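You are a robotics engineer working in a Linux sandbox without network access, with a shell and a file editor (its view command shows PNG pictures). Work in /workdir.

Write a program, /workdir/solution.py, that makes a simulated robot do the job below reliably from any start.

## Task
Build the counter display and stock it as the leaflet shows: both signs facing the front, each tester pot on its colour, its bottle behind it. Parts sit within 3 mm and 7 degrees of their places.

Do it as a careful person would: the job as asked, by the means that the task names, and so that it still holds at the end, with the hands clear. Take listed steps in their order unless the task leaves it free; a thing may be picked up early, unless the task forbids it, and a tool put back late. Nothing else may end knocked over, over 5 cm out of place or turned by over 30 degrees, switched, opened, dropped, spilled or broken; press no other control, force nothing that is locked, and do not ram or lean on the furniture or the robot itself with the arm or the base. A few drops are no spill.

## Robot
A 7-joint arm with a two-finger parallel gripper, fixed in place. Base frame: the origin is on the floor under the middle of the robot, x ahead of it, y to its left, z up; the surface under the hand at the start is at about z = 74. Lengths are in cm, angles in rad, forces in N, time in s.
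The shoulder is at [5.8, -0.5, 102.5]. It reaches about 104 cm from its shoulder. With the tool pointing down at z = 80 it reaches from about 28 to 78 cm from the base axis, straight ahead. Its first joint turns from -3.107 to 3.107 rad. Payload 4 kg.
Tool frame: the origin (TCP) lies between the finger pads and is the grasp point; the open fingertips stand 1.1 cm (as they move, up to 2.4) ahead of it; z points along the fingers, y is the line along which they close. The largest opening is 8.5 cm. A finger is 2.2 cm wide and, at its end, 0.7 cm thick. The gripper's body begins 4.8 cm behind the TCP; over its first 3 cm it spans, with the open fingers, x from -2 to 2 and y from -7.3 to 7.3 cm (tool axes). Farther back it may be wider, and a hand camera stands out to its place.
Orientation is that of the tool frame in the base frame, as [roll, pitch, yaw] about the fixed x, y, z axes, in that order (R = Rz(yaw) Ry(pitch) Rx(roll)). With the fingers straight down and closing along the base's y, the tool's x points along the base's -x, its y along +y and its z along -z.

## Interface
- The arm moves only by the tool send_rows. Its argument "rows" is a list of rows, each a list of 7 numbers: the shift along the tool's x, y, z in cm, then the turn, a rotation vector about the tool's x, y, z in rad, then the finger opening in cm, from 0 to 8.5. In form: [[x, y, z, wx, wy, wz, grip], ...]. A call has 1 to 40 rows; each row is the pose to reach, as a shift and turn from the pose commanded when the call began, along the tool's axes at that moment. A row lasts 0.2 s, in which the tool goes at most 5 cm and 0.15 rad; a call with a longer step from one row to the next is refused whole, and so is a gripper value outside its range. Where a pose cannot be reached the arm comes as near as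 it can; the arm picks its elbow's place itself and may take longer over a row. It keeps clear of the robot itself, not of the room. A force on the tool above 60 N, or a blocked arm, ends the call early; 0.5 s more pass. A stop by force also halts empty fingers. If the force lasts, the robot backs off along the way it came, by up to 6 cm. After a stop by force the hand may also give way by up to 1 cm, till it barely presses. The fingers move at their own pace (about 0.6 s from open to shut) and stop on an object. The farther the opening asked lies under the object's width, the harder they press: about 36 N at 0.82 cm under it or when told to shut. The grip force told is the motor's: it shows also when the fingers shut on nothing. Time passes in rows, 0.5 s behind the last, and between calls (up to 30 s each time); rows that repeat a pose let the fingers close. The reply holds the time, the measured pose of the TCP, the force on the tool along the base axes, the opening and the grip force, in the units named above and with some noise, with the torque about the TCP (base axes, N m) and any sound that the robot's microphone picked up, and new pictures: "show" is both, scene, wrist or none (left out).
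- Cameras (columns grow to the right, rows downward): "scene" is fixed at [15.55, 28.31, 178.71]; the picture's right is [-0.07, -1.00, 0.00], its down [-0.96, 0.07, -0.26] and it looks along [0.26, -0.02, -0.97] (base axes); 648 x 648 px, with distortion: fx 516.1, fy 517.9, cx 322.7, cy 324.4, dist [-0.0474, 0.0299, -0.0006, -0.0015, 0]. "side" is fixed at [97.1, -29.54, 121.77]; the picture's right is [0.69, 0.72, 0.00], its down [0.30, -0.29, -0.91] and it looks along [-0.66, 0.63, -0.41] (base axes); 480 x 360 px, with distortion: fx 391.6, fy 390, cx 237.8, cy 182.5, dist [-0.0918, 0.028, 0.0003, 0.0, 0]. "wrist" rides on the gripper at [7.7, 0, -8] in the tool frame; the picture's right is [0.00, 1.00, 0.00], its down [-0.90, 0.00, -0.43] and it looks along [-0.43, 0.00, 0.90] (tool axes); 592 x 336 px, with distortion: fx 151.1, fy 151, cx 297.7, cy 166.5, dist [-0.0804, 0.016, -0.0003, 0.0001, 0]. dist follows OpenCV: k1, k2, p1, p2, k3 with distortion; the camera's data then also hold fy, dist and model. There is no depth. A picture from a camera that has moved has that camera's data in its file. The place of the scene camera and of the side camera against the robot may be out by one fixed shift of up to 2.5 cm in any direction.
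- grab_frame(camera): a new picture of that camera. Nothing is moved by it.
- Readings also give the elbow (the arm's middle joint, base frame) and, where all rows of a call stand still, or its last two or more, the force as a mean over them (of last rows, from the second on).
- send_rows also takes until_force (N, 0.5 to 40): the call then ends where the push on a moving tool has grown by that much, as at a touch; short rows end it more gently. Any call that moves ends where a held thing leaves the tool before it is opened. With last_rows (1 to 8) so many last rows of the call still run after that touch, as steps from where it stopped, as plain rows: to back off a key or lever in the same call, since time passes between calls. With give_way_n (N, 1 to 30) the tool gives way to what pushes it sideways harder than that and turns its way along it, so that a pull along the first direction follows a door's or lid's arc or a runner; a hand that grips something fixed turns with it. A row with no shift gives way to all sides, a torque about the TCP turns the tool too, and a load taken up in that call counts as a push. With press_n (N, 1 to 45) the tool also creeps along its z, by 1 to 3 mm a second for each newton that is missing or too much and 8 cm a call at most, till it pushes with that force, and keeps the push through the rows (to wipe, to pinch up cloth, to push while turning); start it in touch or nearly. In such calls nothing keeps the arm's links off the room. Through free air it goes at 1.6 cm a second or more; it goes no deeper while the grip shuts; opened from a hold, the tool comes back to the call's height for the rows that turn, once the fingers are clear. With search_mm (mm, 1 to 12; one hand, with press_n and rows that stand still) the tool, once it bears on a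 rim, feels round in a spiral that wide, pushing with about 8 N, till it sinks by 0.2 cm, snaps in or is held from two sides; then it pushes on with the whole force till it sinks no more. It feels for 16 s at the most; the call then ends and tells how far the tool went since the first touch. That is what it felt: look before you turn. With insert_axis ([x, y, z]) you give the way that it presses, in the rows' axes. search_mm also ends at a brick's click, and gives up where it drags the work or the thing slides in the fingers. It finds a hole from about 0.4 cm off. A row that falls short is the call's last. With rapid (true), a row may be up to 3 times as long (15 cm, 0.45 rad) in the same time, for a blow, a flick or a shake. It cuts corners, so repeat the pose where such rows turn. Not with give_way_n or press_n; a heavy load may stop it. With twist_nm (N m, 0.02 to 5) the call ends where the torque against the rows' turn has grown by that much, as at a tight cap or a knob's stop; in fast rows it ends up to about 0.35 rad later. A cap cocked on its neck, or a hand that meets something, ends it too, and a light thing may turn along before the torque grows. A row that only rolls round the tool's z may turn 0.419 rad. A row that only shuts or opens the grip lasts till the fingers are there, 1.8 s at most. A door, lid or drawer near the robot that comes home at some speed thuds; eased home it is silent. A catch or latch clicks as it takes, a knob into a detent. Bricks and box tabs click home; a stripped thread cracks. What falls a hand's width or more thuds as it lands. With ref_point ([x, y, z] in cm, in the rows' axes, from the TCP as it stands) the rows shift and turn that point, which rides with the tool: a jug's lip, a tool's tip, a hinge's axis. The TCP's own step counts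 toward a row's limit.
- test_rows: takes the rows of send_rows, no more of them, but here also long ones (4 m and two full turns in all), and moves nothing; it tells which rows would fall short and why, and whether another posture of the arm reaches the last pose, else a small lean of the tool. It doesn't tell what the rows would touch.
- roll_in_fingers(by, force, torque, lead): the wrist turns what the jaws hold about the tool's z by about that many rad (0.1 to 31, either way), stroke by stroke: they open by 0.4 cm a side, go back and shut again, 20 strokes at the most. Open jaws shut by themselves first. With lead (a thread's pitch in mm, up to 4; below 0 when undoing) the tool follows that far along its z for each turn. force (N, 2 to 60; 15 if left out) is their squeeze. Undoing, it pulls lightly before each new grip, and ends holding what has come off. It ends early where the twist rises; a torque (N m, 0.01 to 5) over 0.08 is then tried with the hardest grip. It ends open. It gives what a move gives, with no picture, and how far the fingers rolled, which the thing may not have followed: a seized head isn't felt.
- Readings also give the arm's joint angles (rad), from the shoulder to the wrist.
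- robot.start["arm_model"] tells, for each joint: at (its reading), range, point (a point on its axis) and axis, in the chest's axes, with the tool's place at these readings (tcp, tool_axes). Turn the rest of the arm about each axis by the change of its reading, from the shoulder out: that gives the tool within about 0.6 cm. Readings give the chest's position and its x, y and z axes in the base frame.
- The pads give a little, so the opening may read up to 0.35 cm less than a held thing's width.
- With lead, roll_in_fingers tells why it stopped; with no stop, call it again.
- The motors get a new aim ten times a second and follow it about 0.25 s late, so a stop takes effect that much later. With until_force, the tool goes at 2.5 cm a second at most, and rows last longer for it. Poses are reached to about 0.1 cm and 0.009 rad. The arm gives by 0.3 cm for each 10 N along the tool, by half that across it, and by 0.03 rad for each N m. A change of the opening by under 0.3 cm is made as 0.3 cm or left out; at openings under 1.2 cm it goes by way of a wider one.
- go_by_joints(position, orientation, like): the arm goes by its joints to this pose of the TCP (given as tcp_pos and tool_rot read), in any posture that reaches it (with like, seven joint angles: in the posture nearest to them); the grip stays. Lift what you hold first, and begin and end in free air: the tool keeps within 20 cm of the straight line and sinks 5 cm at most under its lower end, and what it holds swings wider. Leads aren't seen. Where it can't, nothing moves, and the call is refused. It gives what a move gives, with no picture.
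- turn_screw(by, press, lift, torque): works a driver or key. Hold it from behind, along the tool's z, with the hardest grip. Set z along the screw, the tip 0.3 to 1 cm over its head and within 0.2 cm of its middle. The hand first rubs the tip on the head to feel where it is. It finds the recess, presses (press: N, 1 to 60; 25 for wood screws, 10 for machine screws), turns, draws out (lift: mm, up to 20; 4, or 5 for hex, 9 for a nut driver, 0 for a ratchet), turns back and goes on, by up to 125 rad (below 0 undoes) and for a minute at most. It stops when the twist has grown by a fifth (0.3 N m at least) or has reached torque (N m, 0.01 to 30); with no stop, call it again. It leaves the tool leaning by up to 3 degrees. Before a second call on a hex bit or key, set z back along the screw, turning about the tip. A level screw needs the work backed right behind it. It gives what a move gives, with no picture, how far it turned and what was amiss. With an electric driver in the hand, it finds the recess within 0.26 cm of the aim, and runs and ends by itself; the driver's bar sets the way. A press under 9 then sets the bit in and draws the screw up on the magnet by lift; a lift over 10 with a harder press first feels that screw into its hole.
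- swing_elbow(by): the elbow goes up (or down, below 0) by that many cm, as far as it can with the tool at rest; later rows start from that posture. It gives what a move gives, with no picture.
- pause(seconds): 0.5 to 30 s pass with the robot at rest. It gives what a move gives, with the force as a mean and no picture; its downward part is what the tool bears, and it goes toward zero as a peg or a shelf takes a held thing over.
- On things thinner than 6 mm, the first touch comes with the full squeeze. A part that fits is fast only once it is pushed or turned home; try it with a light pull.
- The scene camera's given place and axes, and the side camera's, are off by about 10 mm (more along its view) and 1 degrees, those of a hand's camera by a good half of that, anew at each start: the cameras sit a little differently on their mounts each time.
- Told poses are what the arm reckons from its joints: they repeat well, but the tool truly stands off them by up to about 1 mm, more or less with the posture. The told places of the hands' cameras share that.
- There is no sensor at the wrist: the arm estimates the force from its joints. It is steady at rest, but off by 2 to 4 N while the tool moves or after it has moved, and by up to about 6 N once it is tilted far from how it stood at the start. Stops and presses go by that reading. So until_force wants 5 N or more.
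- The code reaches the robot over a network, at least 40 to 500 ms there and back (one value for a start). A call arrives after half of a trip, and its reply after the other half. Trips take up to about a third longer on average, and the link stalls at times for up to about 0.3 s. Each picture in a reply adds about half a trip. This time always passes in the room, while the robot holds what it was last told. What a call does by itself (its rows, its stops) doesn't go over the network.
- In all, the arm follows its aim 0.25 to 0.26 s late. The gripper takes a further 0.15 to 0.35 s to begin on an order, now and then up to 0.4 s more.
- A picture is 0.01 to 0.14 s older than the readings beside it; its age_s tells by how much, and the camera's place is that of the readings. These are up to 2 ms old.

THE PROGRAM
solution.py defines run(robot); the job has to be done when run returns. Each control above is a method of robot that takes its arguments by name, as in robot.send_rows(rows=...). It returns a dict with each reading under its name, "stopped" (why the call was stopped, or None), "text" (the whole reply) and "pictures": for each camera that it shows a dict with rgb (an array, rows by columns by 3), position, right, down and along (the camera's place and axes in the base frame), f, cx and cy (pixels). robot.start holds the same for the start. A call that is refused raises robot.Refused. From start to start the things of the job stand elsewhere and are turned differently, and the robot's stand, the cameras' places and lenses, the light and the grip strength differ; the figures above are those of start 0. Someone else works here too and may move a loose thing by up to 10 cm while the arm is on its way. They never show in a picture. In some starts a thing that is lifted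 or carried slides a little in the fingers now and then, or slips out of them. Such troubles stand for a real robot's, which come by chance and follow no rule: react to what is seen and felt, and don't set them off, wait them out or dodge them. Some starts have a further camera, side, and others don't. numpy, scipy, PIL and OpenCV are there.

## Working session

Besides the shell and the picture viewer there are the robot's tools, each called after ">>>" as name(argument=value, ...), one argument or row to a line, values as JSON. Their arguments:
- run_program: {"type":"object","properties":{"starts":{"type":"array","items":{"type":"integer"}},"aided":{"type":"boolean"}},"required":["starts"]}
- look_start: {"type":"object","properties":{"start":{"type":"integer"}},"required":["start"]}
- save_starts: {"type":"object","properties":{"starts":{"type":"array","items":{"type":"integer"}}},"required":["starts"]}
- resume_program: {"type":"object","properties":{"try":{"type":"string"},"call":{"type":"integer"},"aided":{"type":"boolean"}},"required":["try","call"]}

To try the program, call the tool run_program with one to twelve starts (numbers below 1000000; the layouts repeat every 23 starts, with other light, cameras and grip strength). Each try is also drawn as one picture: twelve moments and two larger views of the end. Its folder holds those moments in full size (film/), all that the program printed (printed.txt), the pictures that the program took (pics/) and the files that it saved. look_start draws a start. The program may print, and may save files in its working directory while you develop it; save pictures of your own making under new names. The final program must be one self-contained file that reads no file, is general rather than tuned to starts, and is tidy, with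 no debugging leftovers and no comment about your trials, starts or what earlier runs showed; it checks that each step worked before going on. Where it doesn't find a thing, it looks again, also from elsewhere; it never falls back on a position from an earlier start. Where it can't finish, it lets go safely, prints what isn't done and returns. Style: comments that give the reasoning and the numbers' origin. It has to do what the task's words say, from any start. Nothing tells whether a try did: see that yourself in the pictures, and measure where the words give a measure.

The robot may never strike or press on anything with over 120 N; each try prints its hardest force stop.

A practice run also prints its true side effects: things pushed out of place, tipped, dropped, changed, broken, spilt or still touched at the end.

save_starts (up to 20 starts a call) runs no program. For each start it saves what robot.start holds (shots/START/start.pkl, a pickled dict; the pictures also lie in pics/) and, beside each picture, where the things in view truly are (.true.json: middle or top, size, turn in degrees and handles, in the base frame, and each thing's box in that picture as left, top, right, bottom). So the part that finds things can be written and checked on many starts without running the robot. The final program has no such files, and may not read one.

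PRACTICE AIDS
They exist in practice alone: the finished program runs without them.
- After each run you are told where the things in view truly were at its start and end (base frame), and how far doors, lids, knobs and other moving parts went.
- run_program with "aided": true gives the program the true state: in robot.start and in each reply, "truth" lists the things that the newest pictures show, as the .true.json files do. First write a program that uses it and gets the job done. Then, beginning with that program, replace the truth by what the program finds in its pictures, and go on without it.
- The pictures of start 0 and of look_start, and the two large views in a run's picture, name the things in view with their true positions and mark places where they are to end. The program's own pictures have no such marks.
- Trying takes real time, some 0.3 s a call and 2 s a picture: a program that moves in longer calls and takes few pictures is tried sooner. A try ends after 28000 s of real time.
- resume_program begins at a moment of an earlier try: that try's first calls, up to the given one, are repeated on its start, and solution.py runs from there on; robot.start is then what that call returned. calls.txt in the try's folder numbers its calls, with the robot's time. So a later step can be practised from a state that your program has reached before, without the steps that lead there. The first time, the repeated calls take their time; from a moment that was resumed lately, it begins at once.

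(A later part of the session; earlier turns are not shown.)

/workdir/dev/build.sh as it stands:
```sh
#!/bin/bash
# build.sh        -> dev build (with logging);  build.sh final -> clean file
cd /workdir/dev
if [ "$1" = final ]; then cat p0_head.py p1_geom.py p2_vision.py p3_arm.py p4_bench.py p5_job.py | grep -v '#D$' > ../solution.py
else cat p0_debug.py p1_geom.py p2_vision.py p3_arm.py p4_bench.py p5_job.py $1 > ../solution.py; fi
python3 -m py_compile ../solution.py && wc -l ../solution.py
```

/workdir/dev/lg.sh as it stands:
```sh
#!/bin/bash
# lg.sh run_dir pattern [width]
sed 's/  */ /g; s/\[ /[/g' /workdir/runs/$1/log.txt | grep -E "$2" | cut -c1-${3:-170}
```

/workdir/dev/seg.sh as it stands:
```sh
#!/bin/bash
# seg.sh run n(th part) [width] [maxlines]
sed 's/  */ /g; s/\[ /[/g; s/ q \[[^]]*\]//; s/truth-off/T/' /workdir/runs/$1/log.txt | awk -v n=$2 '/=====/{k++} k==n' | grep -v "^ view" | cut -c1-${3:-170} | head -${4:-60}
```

```bash
cd /workdir/runs; ls 021_start105; ls 021_start105/pics | wc -l; head -3 021_start105/calls.txt | cut -c1-300; grep -n -iE "left the tool|thud|stopped" 021_start105/calls.txt | grep -v "as much as was asked" | cut -c1-260 | head
```

```text
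calls.txt
film
film.png
pics
printed.txt
solution.py
546
1 5.7 s send_rows
2 9.5 s send_rows
3 13.6 s send_rows
```

View /workdir/runs/021_start107/film.png

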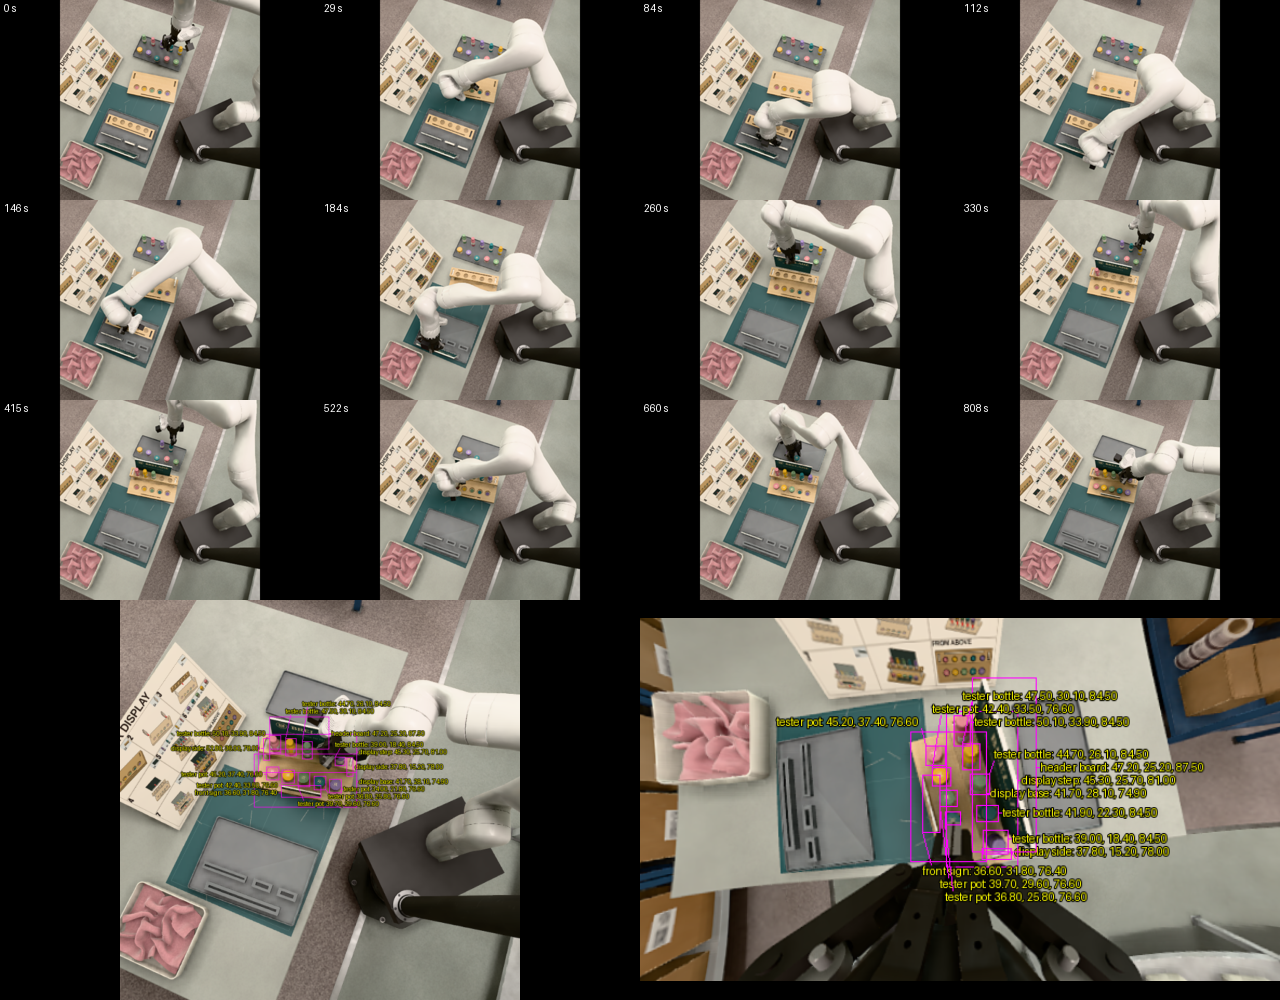

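```bash
cd /workdir/dev; cp ../solution.py final_021.py; ./build.sh
```

```text
1715 ../solution.py
```

>>> run_program(
  starts=[105,107],
  aided=true,
)

```text
start 105: the program ran to its end; ended at 753 s after 209 calls; force stops 0; side effects: none; picture: runs/022_start105/film.png
truly, at the start (base frame, cm): display base middle [38.9, 43.3, 74.9], turned -147.0 degrees; display side middle [12.7, 64.3, 77.8], turned -45.0 degrees; display side middle [7.4, 59.0, 77.8], turned -45.0 degrees; display step middle [21.6, 61.2, 75.1], turned 45.0 degrees; header board middle [11.8, 70.9, 80.9], turned 45.0 degrees; front sign middle [20.9, 72.5, 76.0], turned 45.0 degrees; tester pot middle [52.0, 21.2, 76.0], turned -43.0 degrees; tester bottle middle [66.3, 24.8, 78.0], turned -43.0 degrees; tester pot middle [64.7, 34.8, 76.0], turned -43.0 degrees; tester bottle middle [53.6, 11.2, 78.0], turned -43.0 degrees; tester pot middle [47.7, 16.7, 76.0], turned -43.0 degrees; tester bottle middle [71.1, 31.0, 78.0], turned 2.0 degrees; tester pot middle [56.2, 25.8, 76.0], turned -43.0 degrees; tester bottle middle [57.8, 15.8, 78.0], turned -43.0 degrees; tester pot middle [60.3, 31.2, 76.0], turned 132.0 degrees; tester bottle middle [62.0, 20.3, 78.0], turned -43.0 degrees
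truly, at the end (base frame, cm): display base middle [38.9, 43.3, 74.9], turned -147.0 degrees; display side middle [52.0, 46.7, 78.0], turned 33.0 degrees; display side middle [30.5, 32.7, 78.0], turned -147.0 degrees; display step middle [41.3, 39.7, 81.0], turned -147.0 degrees; header board middle [42.2, 38.1, 87.0], turned -147.0 degrees; front sign middle [35.4, 48.5, 76.4], turned -147.0 degrees; tester pot middle [45.5, 50.8, 76.6], turned 22.0 degrees; tester bottle middle [48.8, 45.6, 84.5], turned 52.0 degrees; tester pot middle [41.5, 48.1, 76.6], turned -135.0 degrees; tester bottle middle [44.8, 43.1, 84.5], turned -174.0 degrees; tester pot middle [37.4, 45.4, 76.6], turned 175.0 degrees; tester bottle middle [40.8, 40.5, 84.5], turned -23.0 degrees; tester pot middle [33.5, 42.9, 76.6], turned 52.0 degrees; tester bottle middle [36.7, 37.9, 84.5], turned 50.0 degrees; tester pot middle [29.5, 40.2, 76.6], turned -57.0 degrees; tester bottle middle [32.7, 35.3, 84.5], turned 39.0 degrees
VERDICT ok

start 107: the program ran to its end; ended at 810 s after 213 calls; force stops 0; side effects: none; picture: runs/022_start107/film.png
truly, at the start (base frame, cm): display base middle [41.7, 28.1, 74.9], turned -126.0 degrees; display side middle [15.6, 52.6, 77.8], turned -43.0 degrees; display side middle [10.5, 47.1, 77.8], turned -43.0 degrees; display step middle [24.6, 49.8, 75.1], turned 47.0 degrees; header board middle [14.5, 59.1, 80.9], turned 47.0 degrees; front sign middle [23.4, 61.0, 76.0], turned 47.0 degrees; tester pot middle [54.9, 13.0, 76.0], turned -44.0 degrees; tester bottle middle [69.3, 16.3, 78.0], turned -44.0 degrees; tester pot middle [67.8, 26.3, 76.0], turned -44.0 degrees; tester bottle middle [56.3, 3.0, 78.0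], turned -44.0 degrees; tester pot middle [50.6, 8.5, 76.0], turned -44.0 degrees; tester bottle middle [73.6, 20.8, 78.0], turned -44.0 degrees; tester pot middle [57.8, 18.6, 76.0], turned -32.0 degrees; tester bottle middle [60.6, 7.4, 78.0], turned -44.0 degrees; tester pot middle [63.5, 21.9, 76.0], turned -44.0 degrees; tester bottle middle [64.9, 11.9, 78.0], turned -44.0 degrees
truly, at the end (base frame, cm): display base middle [41.6, 28.2, 74.9], turned -126.0 degrees; display side middle [52.6, 36.0, 78.0], turned 54.0 degrees; display side middle [37.6, 15.3, 78.0], turned -126.0 degrees; display step middle [45.1, 25.6, 81.0], turned -126.0 degrees; header board middle [46.5, 24.5, 87.0], turned -126.0 degrees; front sign middle [36.5, 31.7, 76.4], turned -126.0 degrees; tester pot middle [45.1, 37.5, 76.6], turned 70.0 degrees; tester bottle middle [50.0, 34.0, 84.5], turned 51.0 degrees; tester pot middle [42.4, 33.6, 76.6], turned -112.0 degrees; tester bottle middle [47.1, 30.0, 84.5], turned 73.0 degrees; tester pot middle [39.5, 29.6, 76.6], turned 164.0 degrees; tester bottle middle [44.3, 26.1, 84.5], turned -49.0 degrees; tester pot middle [36.7, 25.8, 76.6], turned 22.0 degrees; tester bottle middle [41.5, 22.3, 84.5], turned -137.0 degrees; tester pot middle [34.0, 21.9, 76.6], turned 58.0 degrees; tester bottle middle [38.7, 18.3, 84.5], turned 63.0 degrees
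VERDICT ['front sign 0.18/6']
```

```bash
cd /workdir/dev; ./seg.sh 022_start107 4 190 70 | grep -vE "^ go|^plan|^fit (base|step)" | sed -n '10,48p' | cut -c1-190; ./lg.sh 022_start107 "SEAT (header|front)|RIGHT" 120; ls ../runs/021_start107/pics | head -4;  ls ../runs/021_start107/pics | tail -2; cat ../runs/021_start107/pics/$(ls ../runs/021_start107/pics | grep json | sed -n 20p) | tr -d ' \n' | cut -c1-500
```

```text
bite 0.953 0.937
fit header board sup 0.907 113 d [-0.09 -0.388 -0.021 -0.033 0. -0.004] T [0.19 -0.22 -0.12] tilt 3
fit header board sup 0.739 335 d [-0.004 0.008 0.038 0.001 0. 0. ] T [0.18 -0.22 -0.09] tilt 3
 [208s] rows 6 [14.09 59.16 86.56] F [-2.1 1.9 0.2] M [-0.04 0.07 0.02] w 0.53 ff 22.7 
closed 0.53 22.7
 [210s] rows 6 [14. 59.25 89.09] F [0.1 -0.4 -0.4] M [0.02 0.03 -0.14] w 0.48 ff 22.6 
 [216s] rows 28 [45.52 26. 96.78] F [1.2 -0.2 -0.4] M [-0.14 0.14 0.01] w 0.48 ff 22.4 
 [218s] rows 5 [46.8 24.66 97.25] F [-0.3 -0.3 -0.3] M [-0.1 0.03 -0.05] w 0.48 ff 22.6 
 [221s] rows 8 until_force=8 [46.84 24.65 95.3 ] F [0.5 0.6 0.1] M [-0.21 0.06 0.15] w 0.48 ff 22.7 
 [226s] rows 27 until_force=6 [46.89 24.66 92.9 ] F [-0.9 -0.9 2.2] M [0.19 -0.14 0.25] w 0.48 ff 22.8 stopped in row 21: TOUCH 
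DOWN 0.186
 [228s] rows 5 [46.9 24.64 92.97] F [0.1 0.5 0.4] M [-0.16 0.03 0.1 ] w 0.48 ff 22.2 
 [229s] rows 5 [46.88 24.64 92.99] F [0. -1.5 1.3] M [-0.05 0.08 -0.08] w 0.81 ff 0.1 
 [232s] rows 9 [46.86 24.64 97.88] F [-0.7 -0.4 0.2] M [0.01 -0.09 -0.13] w 0.81 ff 0.0 
SEAT header board 0.948 51 0.153 T [-0. 0.01 -0.05] tilt 0
SEAT header board 0.948 51 0.153 truth-off [-0. 0.01 -0.05] tilt 0
SEAT front sign 0.776 25 0.519 truth-off [0.12 -0.04 -0.03] tilt 6
SEAT header board 0.926 133 1.422 truth-off [0.13 -0.02 -0.14] tilt 0
SEAT front sign 0.96 84 0.46 truth-off [0.13 0.01 -0.02] tilt 6
SEAT header board 0.956 85 0.086 truth-off [0.07 0.09 -0.09] tilt 0
000_scene.json
000_scene.png
000_side.json
000_side.png
257_wrist.json
257_wrist.png
{"position":[4.87,52.35,87.95],"right":[0.6853,0.7282,0.0041],"down":[0.6623,-0.6255,0.4125],"along":[0.303,-0.28,-0.911],"f":151.1,"cx":297.7,"cy":166.5,"fy":151.0,"dist":[-0.0804,0.016,-0.0003,0.0001,0],"model":"radial","age_s":0.022}
```

```bash
cd /workdir; ls; ls dev; wc -l dev/p*.py; ls runs | tail -30
```

```text
__pycache__
dev
pics
runs
shots
solution.py
start0
ba0.pkl
ba0.py
ba1.py
build.sh
cal.pkl
ed.py
explore0.pkl
final_021.py
lg.sh
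lib0.py
old_p1.txt
old_p2.txt
old_p4.txt
old_p5.txt
p0_debug.py
p0_head.py
p1_geom.py
p2_vision.py
p3_arm.py
p4_bench.py
p5_job.py
seg.sh
sol_013.py
t_bench.py
t_cal.py
t_common.py
t_det.py
t_ex0.py
t_g.py
t_geo.py
t_go.py
t_h2.py
t_hand.py
t_hd.py
t_leaf.py
t_leaf2.py
t_leaf3.py
t_moved.py
t_ov.py
t_plan.py
t_plan2.py
t_plan3.py
t_r2.py
t_r3.py
t_resc.py
t_run.py
t_side.py
t_slide.py
t_spot.py
t_surv.py
t_tr.py
t_x.py
v0.py
x_drop.py
x_limit.py
   43 dev/p0_debug.py
    9 dev/p0_head.py
  272 dev/p1_geom.py
  262 dev/p2_vision.py
  146 dev/p3_arm.py
  388 dev/p4_bench.py
  604 dev/p5_job.py
 1724 total
017_start25
017_start27
018_start23
018_start24
018_start25
018_start27
019_start26
019_start28
019_start29
019_start30
020_start31
020_start32
020_start33
020_start34
020_start35
020_start36
020_start37
020_start38
021_start100
021_start101
021_start102
021_start103
021_start104
021_start105
021_start106
021_start107
021_start108
021_start109
022_start105
022_start107
```

```bash
cd /workdir/dev; cat p0_head.py p0_debug.py p1_geom.py
```

```text
"""Builds the counter display and stocks it, in the leaflet's order: sides, step, header board, bottles, pots, sign.

All is measured with the hand camera, by fitting the edges of the parts' models to its pictures. The camera is
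first corrected on the base, since its told mount is off by ten times the play of the holes. Each part is then
measured from close by, taken, checked in the hand, lowered into its hole till it touches, and looked at in its
seat. What has slipped, fallen or been moved is looked for again and, if need be, stood up on a free spot first.

Lengths are in cm, angles in rad and forces in N; poses are in the robot's base frame unless a name says otherwise.
"""
import pickle as _pk, time as _tm
import numpy as _np
_np.set_printoptions(precision=3, suppress=True, linewidth=220)
_LOG = open("log.txt", "w"); _VIEWS = []; _HANDS = []; _STATE = dict(truth=[], n=0)
def note(*a):
    if a and a[0] == "rows":
        r = a[3]; _STATE["n"] += 1
        if r.get("truth"): _STATE["truth"] = r["truth"]
        a = ("   [%.0fs] rows" % r["clock"], a[1], " ".join("%s=%s" % kv for kv in a[2].items() if kv[0] != "insert_axis"), _np.array(r["tcp_pos"]), "F", _np.array(r["ft_force"]), "M", _np.array(r["wrist_torque"]), "w", r["width"], "ff", r["finger_force"],
             "q", _np.round(r["joint angles"], 1), (r["stopped"] or "").replace("the force on the tool changed by as much as was asked; the commanded pose now lies on the row's line, as far along as the tool got", "TOUCH")[:200], _extra(r["text"]))
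    print(*[round(float(v), 3) if isinstance(v, (float, _np.floating)) else v for v in a], file=_LOG, flush=True)
def _extra(text):
    skip = ("clock", "tcp_pos", "tool_rot", "ft_force", "wrist_torque", "width", "finger_force", "joint angles", "elbow", "chest", "picture", "stopped")
    skip += ("joints allow", "mean force")
    return " | ".join(l for l in text.splitlines() if l.strip() and not l.strip().startswith(skip) and "pics/" not in l)[:300]
def keep_view(view, arm):
    _VIEWS.append(dict(rgb=view.rgb.astype(_np.uint8), tool=view.carrier, width=arm.width, clock=arm.reply["clock"], truth=arm.reply.get("truth")))
    view.number = len(_VIEWS) - 1
    note("   view", view.number)
def verdict(job):
    T = job.robot.grab_frame(camera="scene").get("truth") or []
    T += [t for v in _VIEWS[-3:] for t in v["truth"] or [] if "side" in t["name"] or "sign" in t["name"] or "pot" in t["name"]]
    B = [t for t in T if "base" in t["name"]]
    if not B: return
    base = pose(_np.array(B[0]["centre"]) - [0, 0, 0.9], yaw_of(job.base.place)); out = []
    for thing, host, seat in job.steps:
        c = apply((base @ job.steps[2][2] if host is job.step else base) @ seat, thing.shape.half[2] * UP)
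        C = [t for t in T if thing.shape.name in t["name"]]
        if not C: out.append(thing.shape.name + "?"); continue
        t = min(C, key=lambda t: norm(c - t["centre"])); d = norm(c - t["centre"])
        if d > 0.25 or t["tilt"] > 5: out.append("%s %.2f/%d" % (thing.shape.name, d, t["tilt"]))
    note("VERDICT", out or "ok"); print("VERDICT", out or "ok")
def dump(job):
    verdict(job)
    l = job.arm.lens
    _pk.dump(dict(views=_VIEWS, hands=_HANDS, lens=l.__dict__, things=[(t.shape.name, t.place, t.hue, t.sunk) for t in job.parts]), open("dump.pkl", "wb"))
def off_truth(thing, place=None):
    place = thing.place if place is None else place
    c = place[:3, 3] + place[:3, 2] * thing.shape.height / 2
    T = [t for t in _STATE["truth"] if thing.shape.name in t["name"]]
    if not T: return ""
    t = min(T, key=lambda t: _np.linalg.norm(c - t["centre"]))
    return "truth-off %s tilt %s" % (_np.round(c - t["centre"], 2), t.get("tilt"))
import collections
import functools
import itertools

import cv2
import numpy as np
from scipy.ndimage import gaussian_filter1d, maximum_filter
from scipy.optimize import least_squares, linear_sum_assignment
from scipy.spatial.transform import Rotation

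inv, norm = np.linalg.inv, np.linalg.norm
UP = np.array([0.0, 0.0, 1.0])


# ---------------------------------------------------------------- poses (4 x 4, cm)

def pose(at=(0, 0, 0), yaw=0.0, pitch=0.0, roll=0.0):
    T = np.eye(4)
    T[:3, :3] = Rotation.from_euler("xyz", [roll, pitch, yaw]).as_matrix()
    T[:3, 3] = at
    return T


def twist(v):
    """The pose for a shift v[:3] and a rotation vector v[3:6]."""
    T = pose(v[:3])
    T[:3, :3] = Rotation.from_rotvec(v[3:6]).as_matrix()
    return T


def untwist(T):
    return np.r_[T[:3, 3], Rotation.from_matrix(T[:3, :3]).as_rotvec()]


def apply(T, points):
    return np.asarray(points) @ T[:3, :3].T + T[:3, 3]


def raised(T, dz):
    return pose((0, 0, dz)) @ T


def yaw_of(T):
    return np.arctan2(T[1, 0], T[0, 0])


def tilt_of(T):
    return np.arccos(np.clip(T[2, 2], -1, 1))


def wrap(angle):
    return (angle + np.pi) % (2 * np.pi) - np.pi


def unit(v):
    return v / np.maximum(norm(v, axis=-1, keepdims=True), 1e-9)


# ---------------------------------------------------------------- shapes

class Solid:
    """A box, or a cylinder about z, given by its middle and its size."""

    def __init__(self, middle, size, is_round=False):
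        self.middle, self.half, self.is_round = np.array(middle, float), np.array(size) / 2, is_round

    def distance(self, points):
        """Signed distance of the points from the surface."""
        d = np.abs(points - self.middle)
        if self.is_round:
            d = np.stack([np.hypot(d[..., 0], d[..., 1]), d[..., 2]], -1) - self.half[1:]
        else:
            d = d - self.half
        return norm(np.maximum(d, 0), axis=-1) + np.minimum(d.max(-1), 0)

    def blocks(self, eye, points, grow=0.0, upto=1.0):
        """Which rays from the eye meet the solid within `upto` times the way to the points."""
        start, ray, half = eye - self.middle, points - eye + 1e-9, self.half + grow
        a, b = (-half - start) / ray, (half - start) / ray
        enter, leave = np.minimum(a, b).max(-1), np.maximum(a, b).min(-1)
        if self.is_round:
            rr = (ray[..., :2] ** 2).sum(-1)
            nearest = -(ray[..., :2] @ start[:2]) / rr
            chord = nearest ** 2 - (start[:2] @ start[:2] - half[0] ** 2) / rr
            root = np.where(chord > 0, np.sqrt(np.abs(chord)), -1.0)
            enter, leave = np.maximum(enter, nearest - root), np.minimum(leave, nearest + root)
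        return (0 < enter) & (enter < leave) & (enter < upto)

    def skin(self):
        """Points all over the surface, at most about a centimetre apart."""
        grid = np.stack(np.meshgrid(*(np.linspace(-1, 1, 2 + int(2 * h)) for h in self.half)), -1).reshape(-1, 3)
        grid = grid[np.abs(grid).max(1) > 0.999]
        if self.is_round:
            grid[:, :2] = unit(grid[:, :2]) * np.abs(grid[:, :2]).max(1, keepdims=True)
        return grid * self.half + self.middle

    def wires(self, eye):
        """Points and tangents of all lines that may form the outline seen from the eye."""
        points, tangents = [], []
        if self.is_round:
            toward = eye - self.middle
            graze = np.arccos(min(1.0, self.half[0] / max(np.hypot(*toward[:2]), 1e-6)))
            for s in (-1, 1):
                ring = around(28)
                points.append(ring * self.half[0] + s * self.half[2] * UP)
                tangents.append(np.cross(UP, ring))
                a = np.arctan2(toward[1], toward[0]) + s * graze
                line = spread(2 * self.half[2])[:, None] * UP
                points.append(line + self.half[0] * np.array([np.cos(a), np.sin(a), 0]))
                tangents.append(np.tile(UP, (len(line), 1)))
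        else:
            for k, s, t in itertools.product(range(3), (-1, 1), (-1, 1)):
                line = spread(2 * self.half[k])[:, None] * np.eye(3)[k]
                points.append(line + np.roll([0, s, t], k) * self.half)
                tangents.append(np.tile(np.eye(3)[k], (len(line), 1)))
        return np.vstack(points) + self.middle, np.vstack(tangents)


def spread(length):
    """Places along a line; they keep off its corners, which the lens's blur rounds."""
    n = int(np.clip(length / 0.3, 2, 28))
    return np.linspace(-1, 1, n) * max(length / 2 - 0.2, length / 8)


def around(n):
    a = np.arange(n) * 2 * np.pi / n
    return np.stack([np.cos(a), np.sin(a), 0 * a], 1)


def rectangle(middle, width, height, sign, across=(0, 1, 0)):
    """Points on a rectangle, and at each the way from its brighter to its darker side."""
    x, y = np.array([1.0, 0, 0]), np.array(across, float)
    points, ways = [], []
    for s, (a, la, b, lb) in itertools.product((-1, 1), ((x, width, y, height), (y, height, x, width))):
        line = spread(la)[:, None] * a + s * b * lb / 2 + middle
        points.append(line)
        ways.append(np.tile(sign * s * b, (len(line), 1)))
    return np.vstack(points), np.vstack(ways)


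def circle(middle, diameter, sign):
    return around(20) * diameter / 2 + middle, sign * around(20)


class Shape:
    """A part's model. Its origin is the middle of its underside, its front is -y, the fingers close along y.

    `rims` are lines of known contrast on the face whose normal is `face`; `holes` are cut out of the
    top; `tinted` are the solids that show a tester's colour; `seam` is the height of a lid's lower edge.
    """

    def __init__(self, name, solids, rims=(), face=UP, holes=(), tinted=None, seam=None):
        self.name, self.solids, self.face, self.holes, self.seam = name, solids, np.array(face, float), holes, seam
        self.rims = [np.vstack([r[k] for r in rims] + [np.zeros((0, 3))]) for k in (0, 1)]
        self.tinted, self.is_round = tinted or solids, solids[0].is_round
        self.height = max(s.middle[2] + s.half[2] for s in solids)
        self.half = np.r_[np.max([s.half[:2] for s in solids], axis=0), self.height / 2]

    def skin(self):
        points = np.vstack([s.skin() for s in self.solids])
        return points[self.distance(points) > -0.05]

    def blocks(self, eye, points, grow=0.0, upto=1.0):
        return np.any([s.blocks(eye, points, grow, upto) for s in self.solids], axis=0)

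    def distance(self, points):
        return np.min([s.distance(points) for s in self.solids], axis=0)

    def edges(self, eye):
        """The edges seen from the eye: points, tangents, ways outward, and which are darker outward."""
        points, ways = self.rims
        facing = unit(eye - points) @ self.face > 0.25  # seen flatter, neighbouring rims run together
        lines = [(points[facing], np.cross(self.face, ways[facing]), ways[facing], True)]
        if self.seam:
            ring = around(28)
            points = ring * self.half[0] + self.seam * UP
            facing = (unit(eye - points) * ring).sum(1) > 0.25
            lines.append((points[facing], np.cross(UP, ring[facing]), np.tile(UP, (facing.sum(), 1)), False))
        if not self.holes:  # a wooden board's lower edges drown in its shadow
            p, t = (np.vstack(a) for a in zip(*(s.wires(eye) for s in self.solids)))
            out = unit(np.cross(t, p - eye))
            plus, minus = (self.blocks(eye, p + s * 0.02 * out, upto=9) for s in (1, -1))
            out[plus] *= -1
            lines.append((p[plus != minus], t[plus != minus], out[plus != minus], False))
        points, tangents, ways = (np.vstack([line[k] for line in lines]) for k in range(3))
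        return points, tangents, ways, np.concatenate([np.full(len(line[0]), line[3]) for line in lines])


# The kit's sizes, measured in close views of the hand camera. Each hole is about 0.06 cm wider
# than what goes into it.
PITCH, SLOT_X = 4.8, 12.8  # from well to well; from the middle to a side's slot
BASE_SLOT_Y, BASE_WELL_Y, BASE_GROOVE_Y = 4.3, -2.6, -6.3
STEP_WELL_Y, STEP_GROOVE_Y = -0.9, 1.8
STEP_TOP = 1.8 + 4.5 + 1.4  # over the table, when the step lies on the sides' shoulders


def board(name, size, slot_y, well_y, well, groove_y, groove):
    top = size[2]
    holes = [Solid((s * SLOT_X, slot_y, top), (0.86, 3.66, 1)) for s in (-1, 1)]
    holes.append(Solid((0, groove_y, top), (*groove, 1)))
    holes += [Solid((i * PITCH, well_y, top), (well, well, 1), True) for i in range(-2, 3)]
    rims = [rectangle((0, 0, top), *size[:2], 1)]
    rims += [circle(h.middle, 2 * h.half[0], -1) if h.is_round else rectangle(h.middle, *2 * h.half[:2], -1)
             for h in holes]
    return Shape(name, [Solid((0, 0, top / 2), size)], rims, holes=holes)


def sign_board(name, size, margin):
    """A white board with a dark print on its front."""
    print_rim = rectangle((0, -size[1] / 2, size[2] / 2), size[0] - 2 * margin, size[2] - 2 * margin, -1, UP)
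    return Shape(name, [Solid((0, 0, size[2] / 2), size)], [print_rim], face=(0, -1, 0))


def drum(diameter, low, high):
    return Solid((0, 0, (low + high) / 2), (diameter, diameter, high - low), True)


BASE = board("base", (29, 15, 1.8), BASE_SLOT_Y, BASE_WELL_Y, 3.56, BASE_GROOVE_Y, (12.13, 0.48))
STEP = board("step", (28.6, 5.6, 1.4), 0, STEP_WELL_Y, 2.72, STEP_GROOVE_Y, (20.13, 0.56))
SIDE = Shape("side", [Solid((0, 0, 3.25), (0.8, 5.4, 4.5)), Solid((0, 0, 3.25), (0.8, 3.56, 6.5))])
HEADER = sign_board("header board", (20, 0.5, 12.6), 0.05)
SIGN = sign_board("front sign", (12, 0.4, 2.9), 0.12)
# The testers' ends are rounded, so their outlines look a little shorter than 3.2 and 7.2 cm.
POT = Shape("pot", [drum(3.38, 0.08, 3.17)], [circle((0, 0, 3.17), 3.36, 1)], tinted=[drum(3.38, 2.3, 3.17)], seam=2.1)
BOTTLE = Shape("bottle", [drum(2.6, 0.08, 5.1), drum(2.08, 5.1, 7.15)], [circle((0, 0, 7.15), 2.06, 1)])
# An A3 board that leans back by about 0.45 rad. Its origin is the middle of its foot line; it has 1 to 3 cm to spare.
LEAFLET = Shape("leaflet", [Solid((9, 0, 16), (20, 48, 34))])


def tip_ahead(opening):
    """How far the fingertips stand ahead of the TCP: 1.1 cm when open, 2.4 when shut, on a 5.75 cm link."""
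    return 1.1 + np.sqrt(5.75 ** 2 - (opening / 2 - 0.55) ** 2) - 4.4


@functools.lru_cache(None)
def hand_shape(opening):
    """The gripper in the tool frame, from its given sizes and its outline in the pictures."""
    tip, half = tip_ahead(opening), opening / 2
    solids = [Solid((0, 0, -8.5), (7.5, 7.5, 4), True), Solid((0, 0, -20), (8.4, 8.4, 20), True),
              Solid((-4.7, 0, -8.5), (2.2, 3.4, 4)), Solid((8.4, 0, -9.7), (3.8, 3.4, 3.6)),
              Solid((6.3, 0, -15), (4.6, 9.4, 3.4))]
    # Each finger hangs on two links, which swing out as it opens; small boxes follow them in y and z.
    swing = 0.7 - np.arcsin((half - 0.55) / 5.75) - 0.12
    knuckle = (3.06 + 3.17 * np.cos(swing), -9 + 3.17 * np.sin(swing))
    links = (((half + 0.8, tip - 5.1), (1.3, -8.4), 3.9), ((half + 2.5, tip - 5.7), knuckle, 2.7),
             ((half + 1.2, tip - 4.0), (half + 2.5, tip - 5.7), 1.6), (knuckle, (3.1, -9), 2.7))
    for s in (-1, 1):
        solids += [Solid((0, s * (half + 0.35), tip - 1.9), (2.2, 0.7, 3.8)),
                   Solid((0, s * (half + 1.0), tip - 2.4), (1.5, 0.7, 3.6))]
        for start, end, width in links:
            solids += [Solid((0, s * y, z), (width, 1.2, 1.2)) for y, z in np.linspace(start, end, 4, False)]
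    return Shape("hand", solids)


class Thing:
    """A part in the room: its shape, its pose while that is known and, for a tester, its hue.

    `sunk` is how much of its foot is hidden in a holder or a hole; `host` is what it has been put into;
    `last` is where it was before it got lost; `home` is the pose that it was first taken from.
    """

    def __init__(self, shape, place=None, hue=None, sunk=0.0):
        self.shape, self.place, self.hue, self.sunk = shape, place, hue, sunk
        self.host = self.last = self.home = None

    @property
    def middle(self):
        return apply(self.place, self.shape.half[2] * UP)

    def distance(self, points):
        return self.shape.distance(apply(inv(self.place), points))
```

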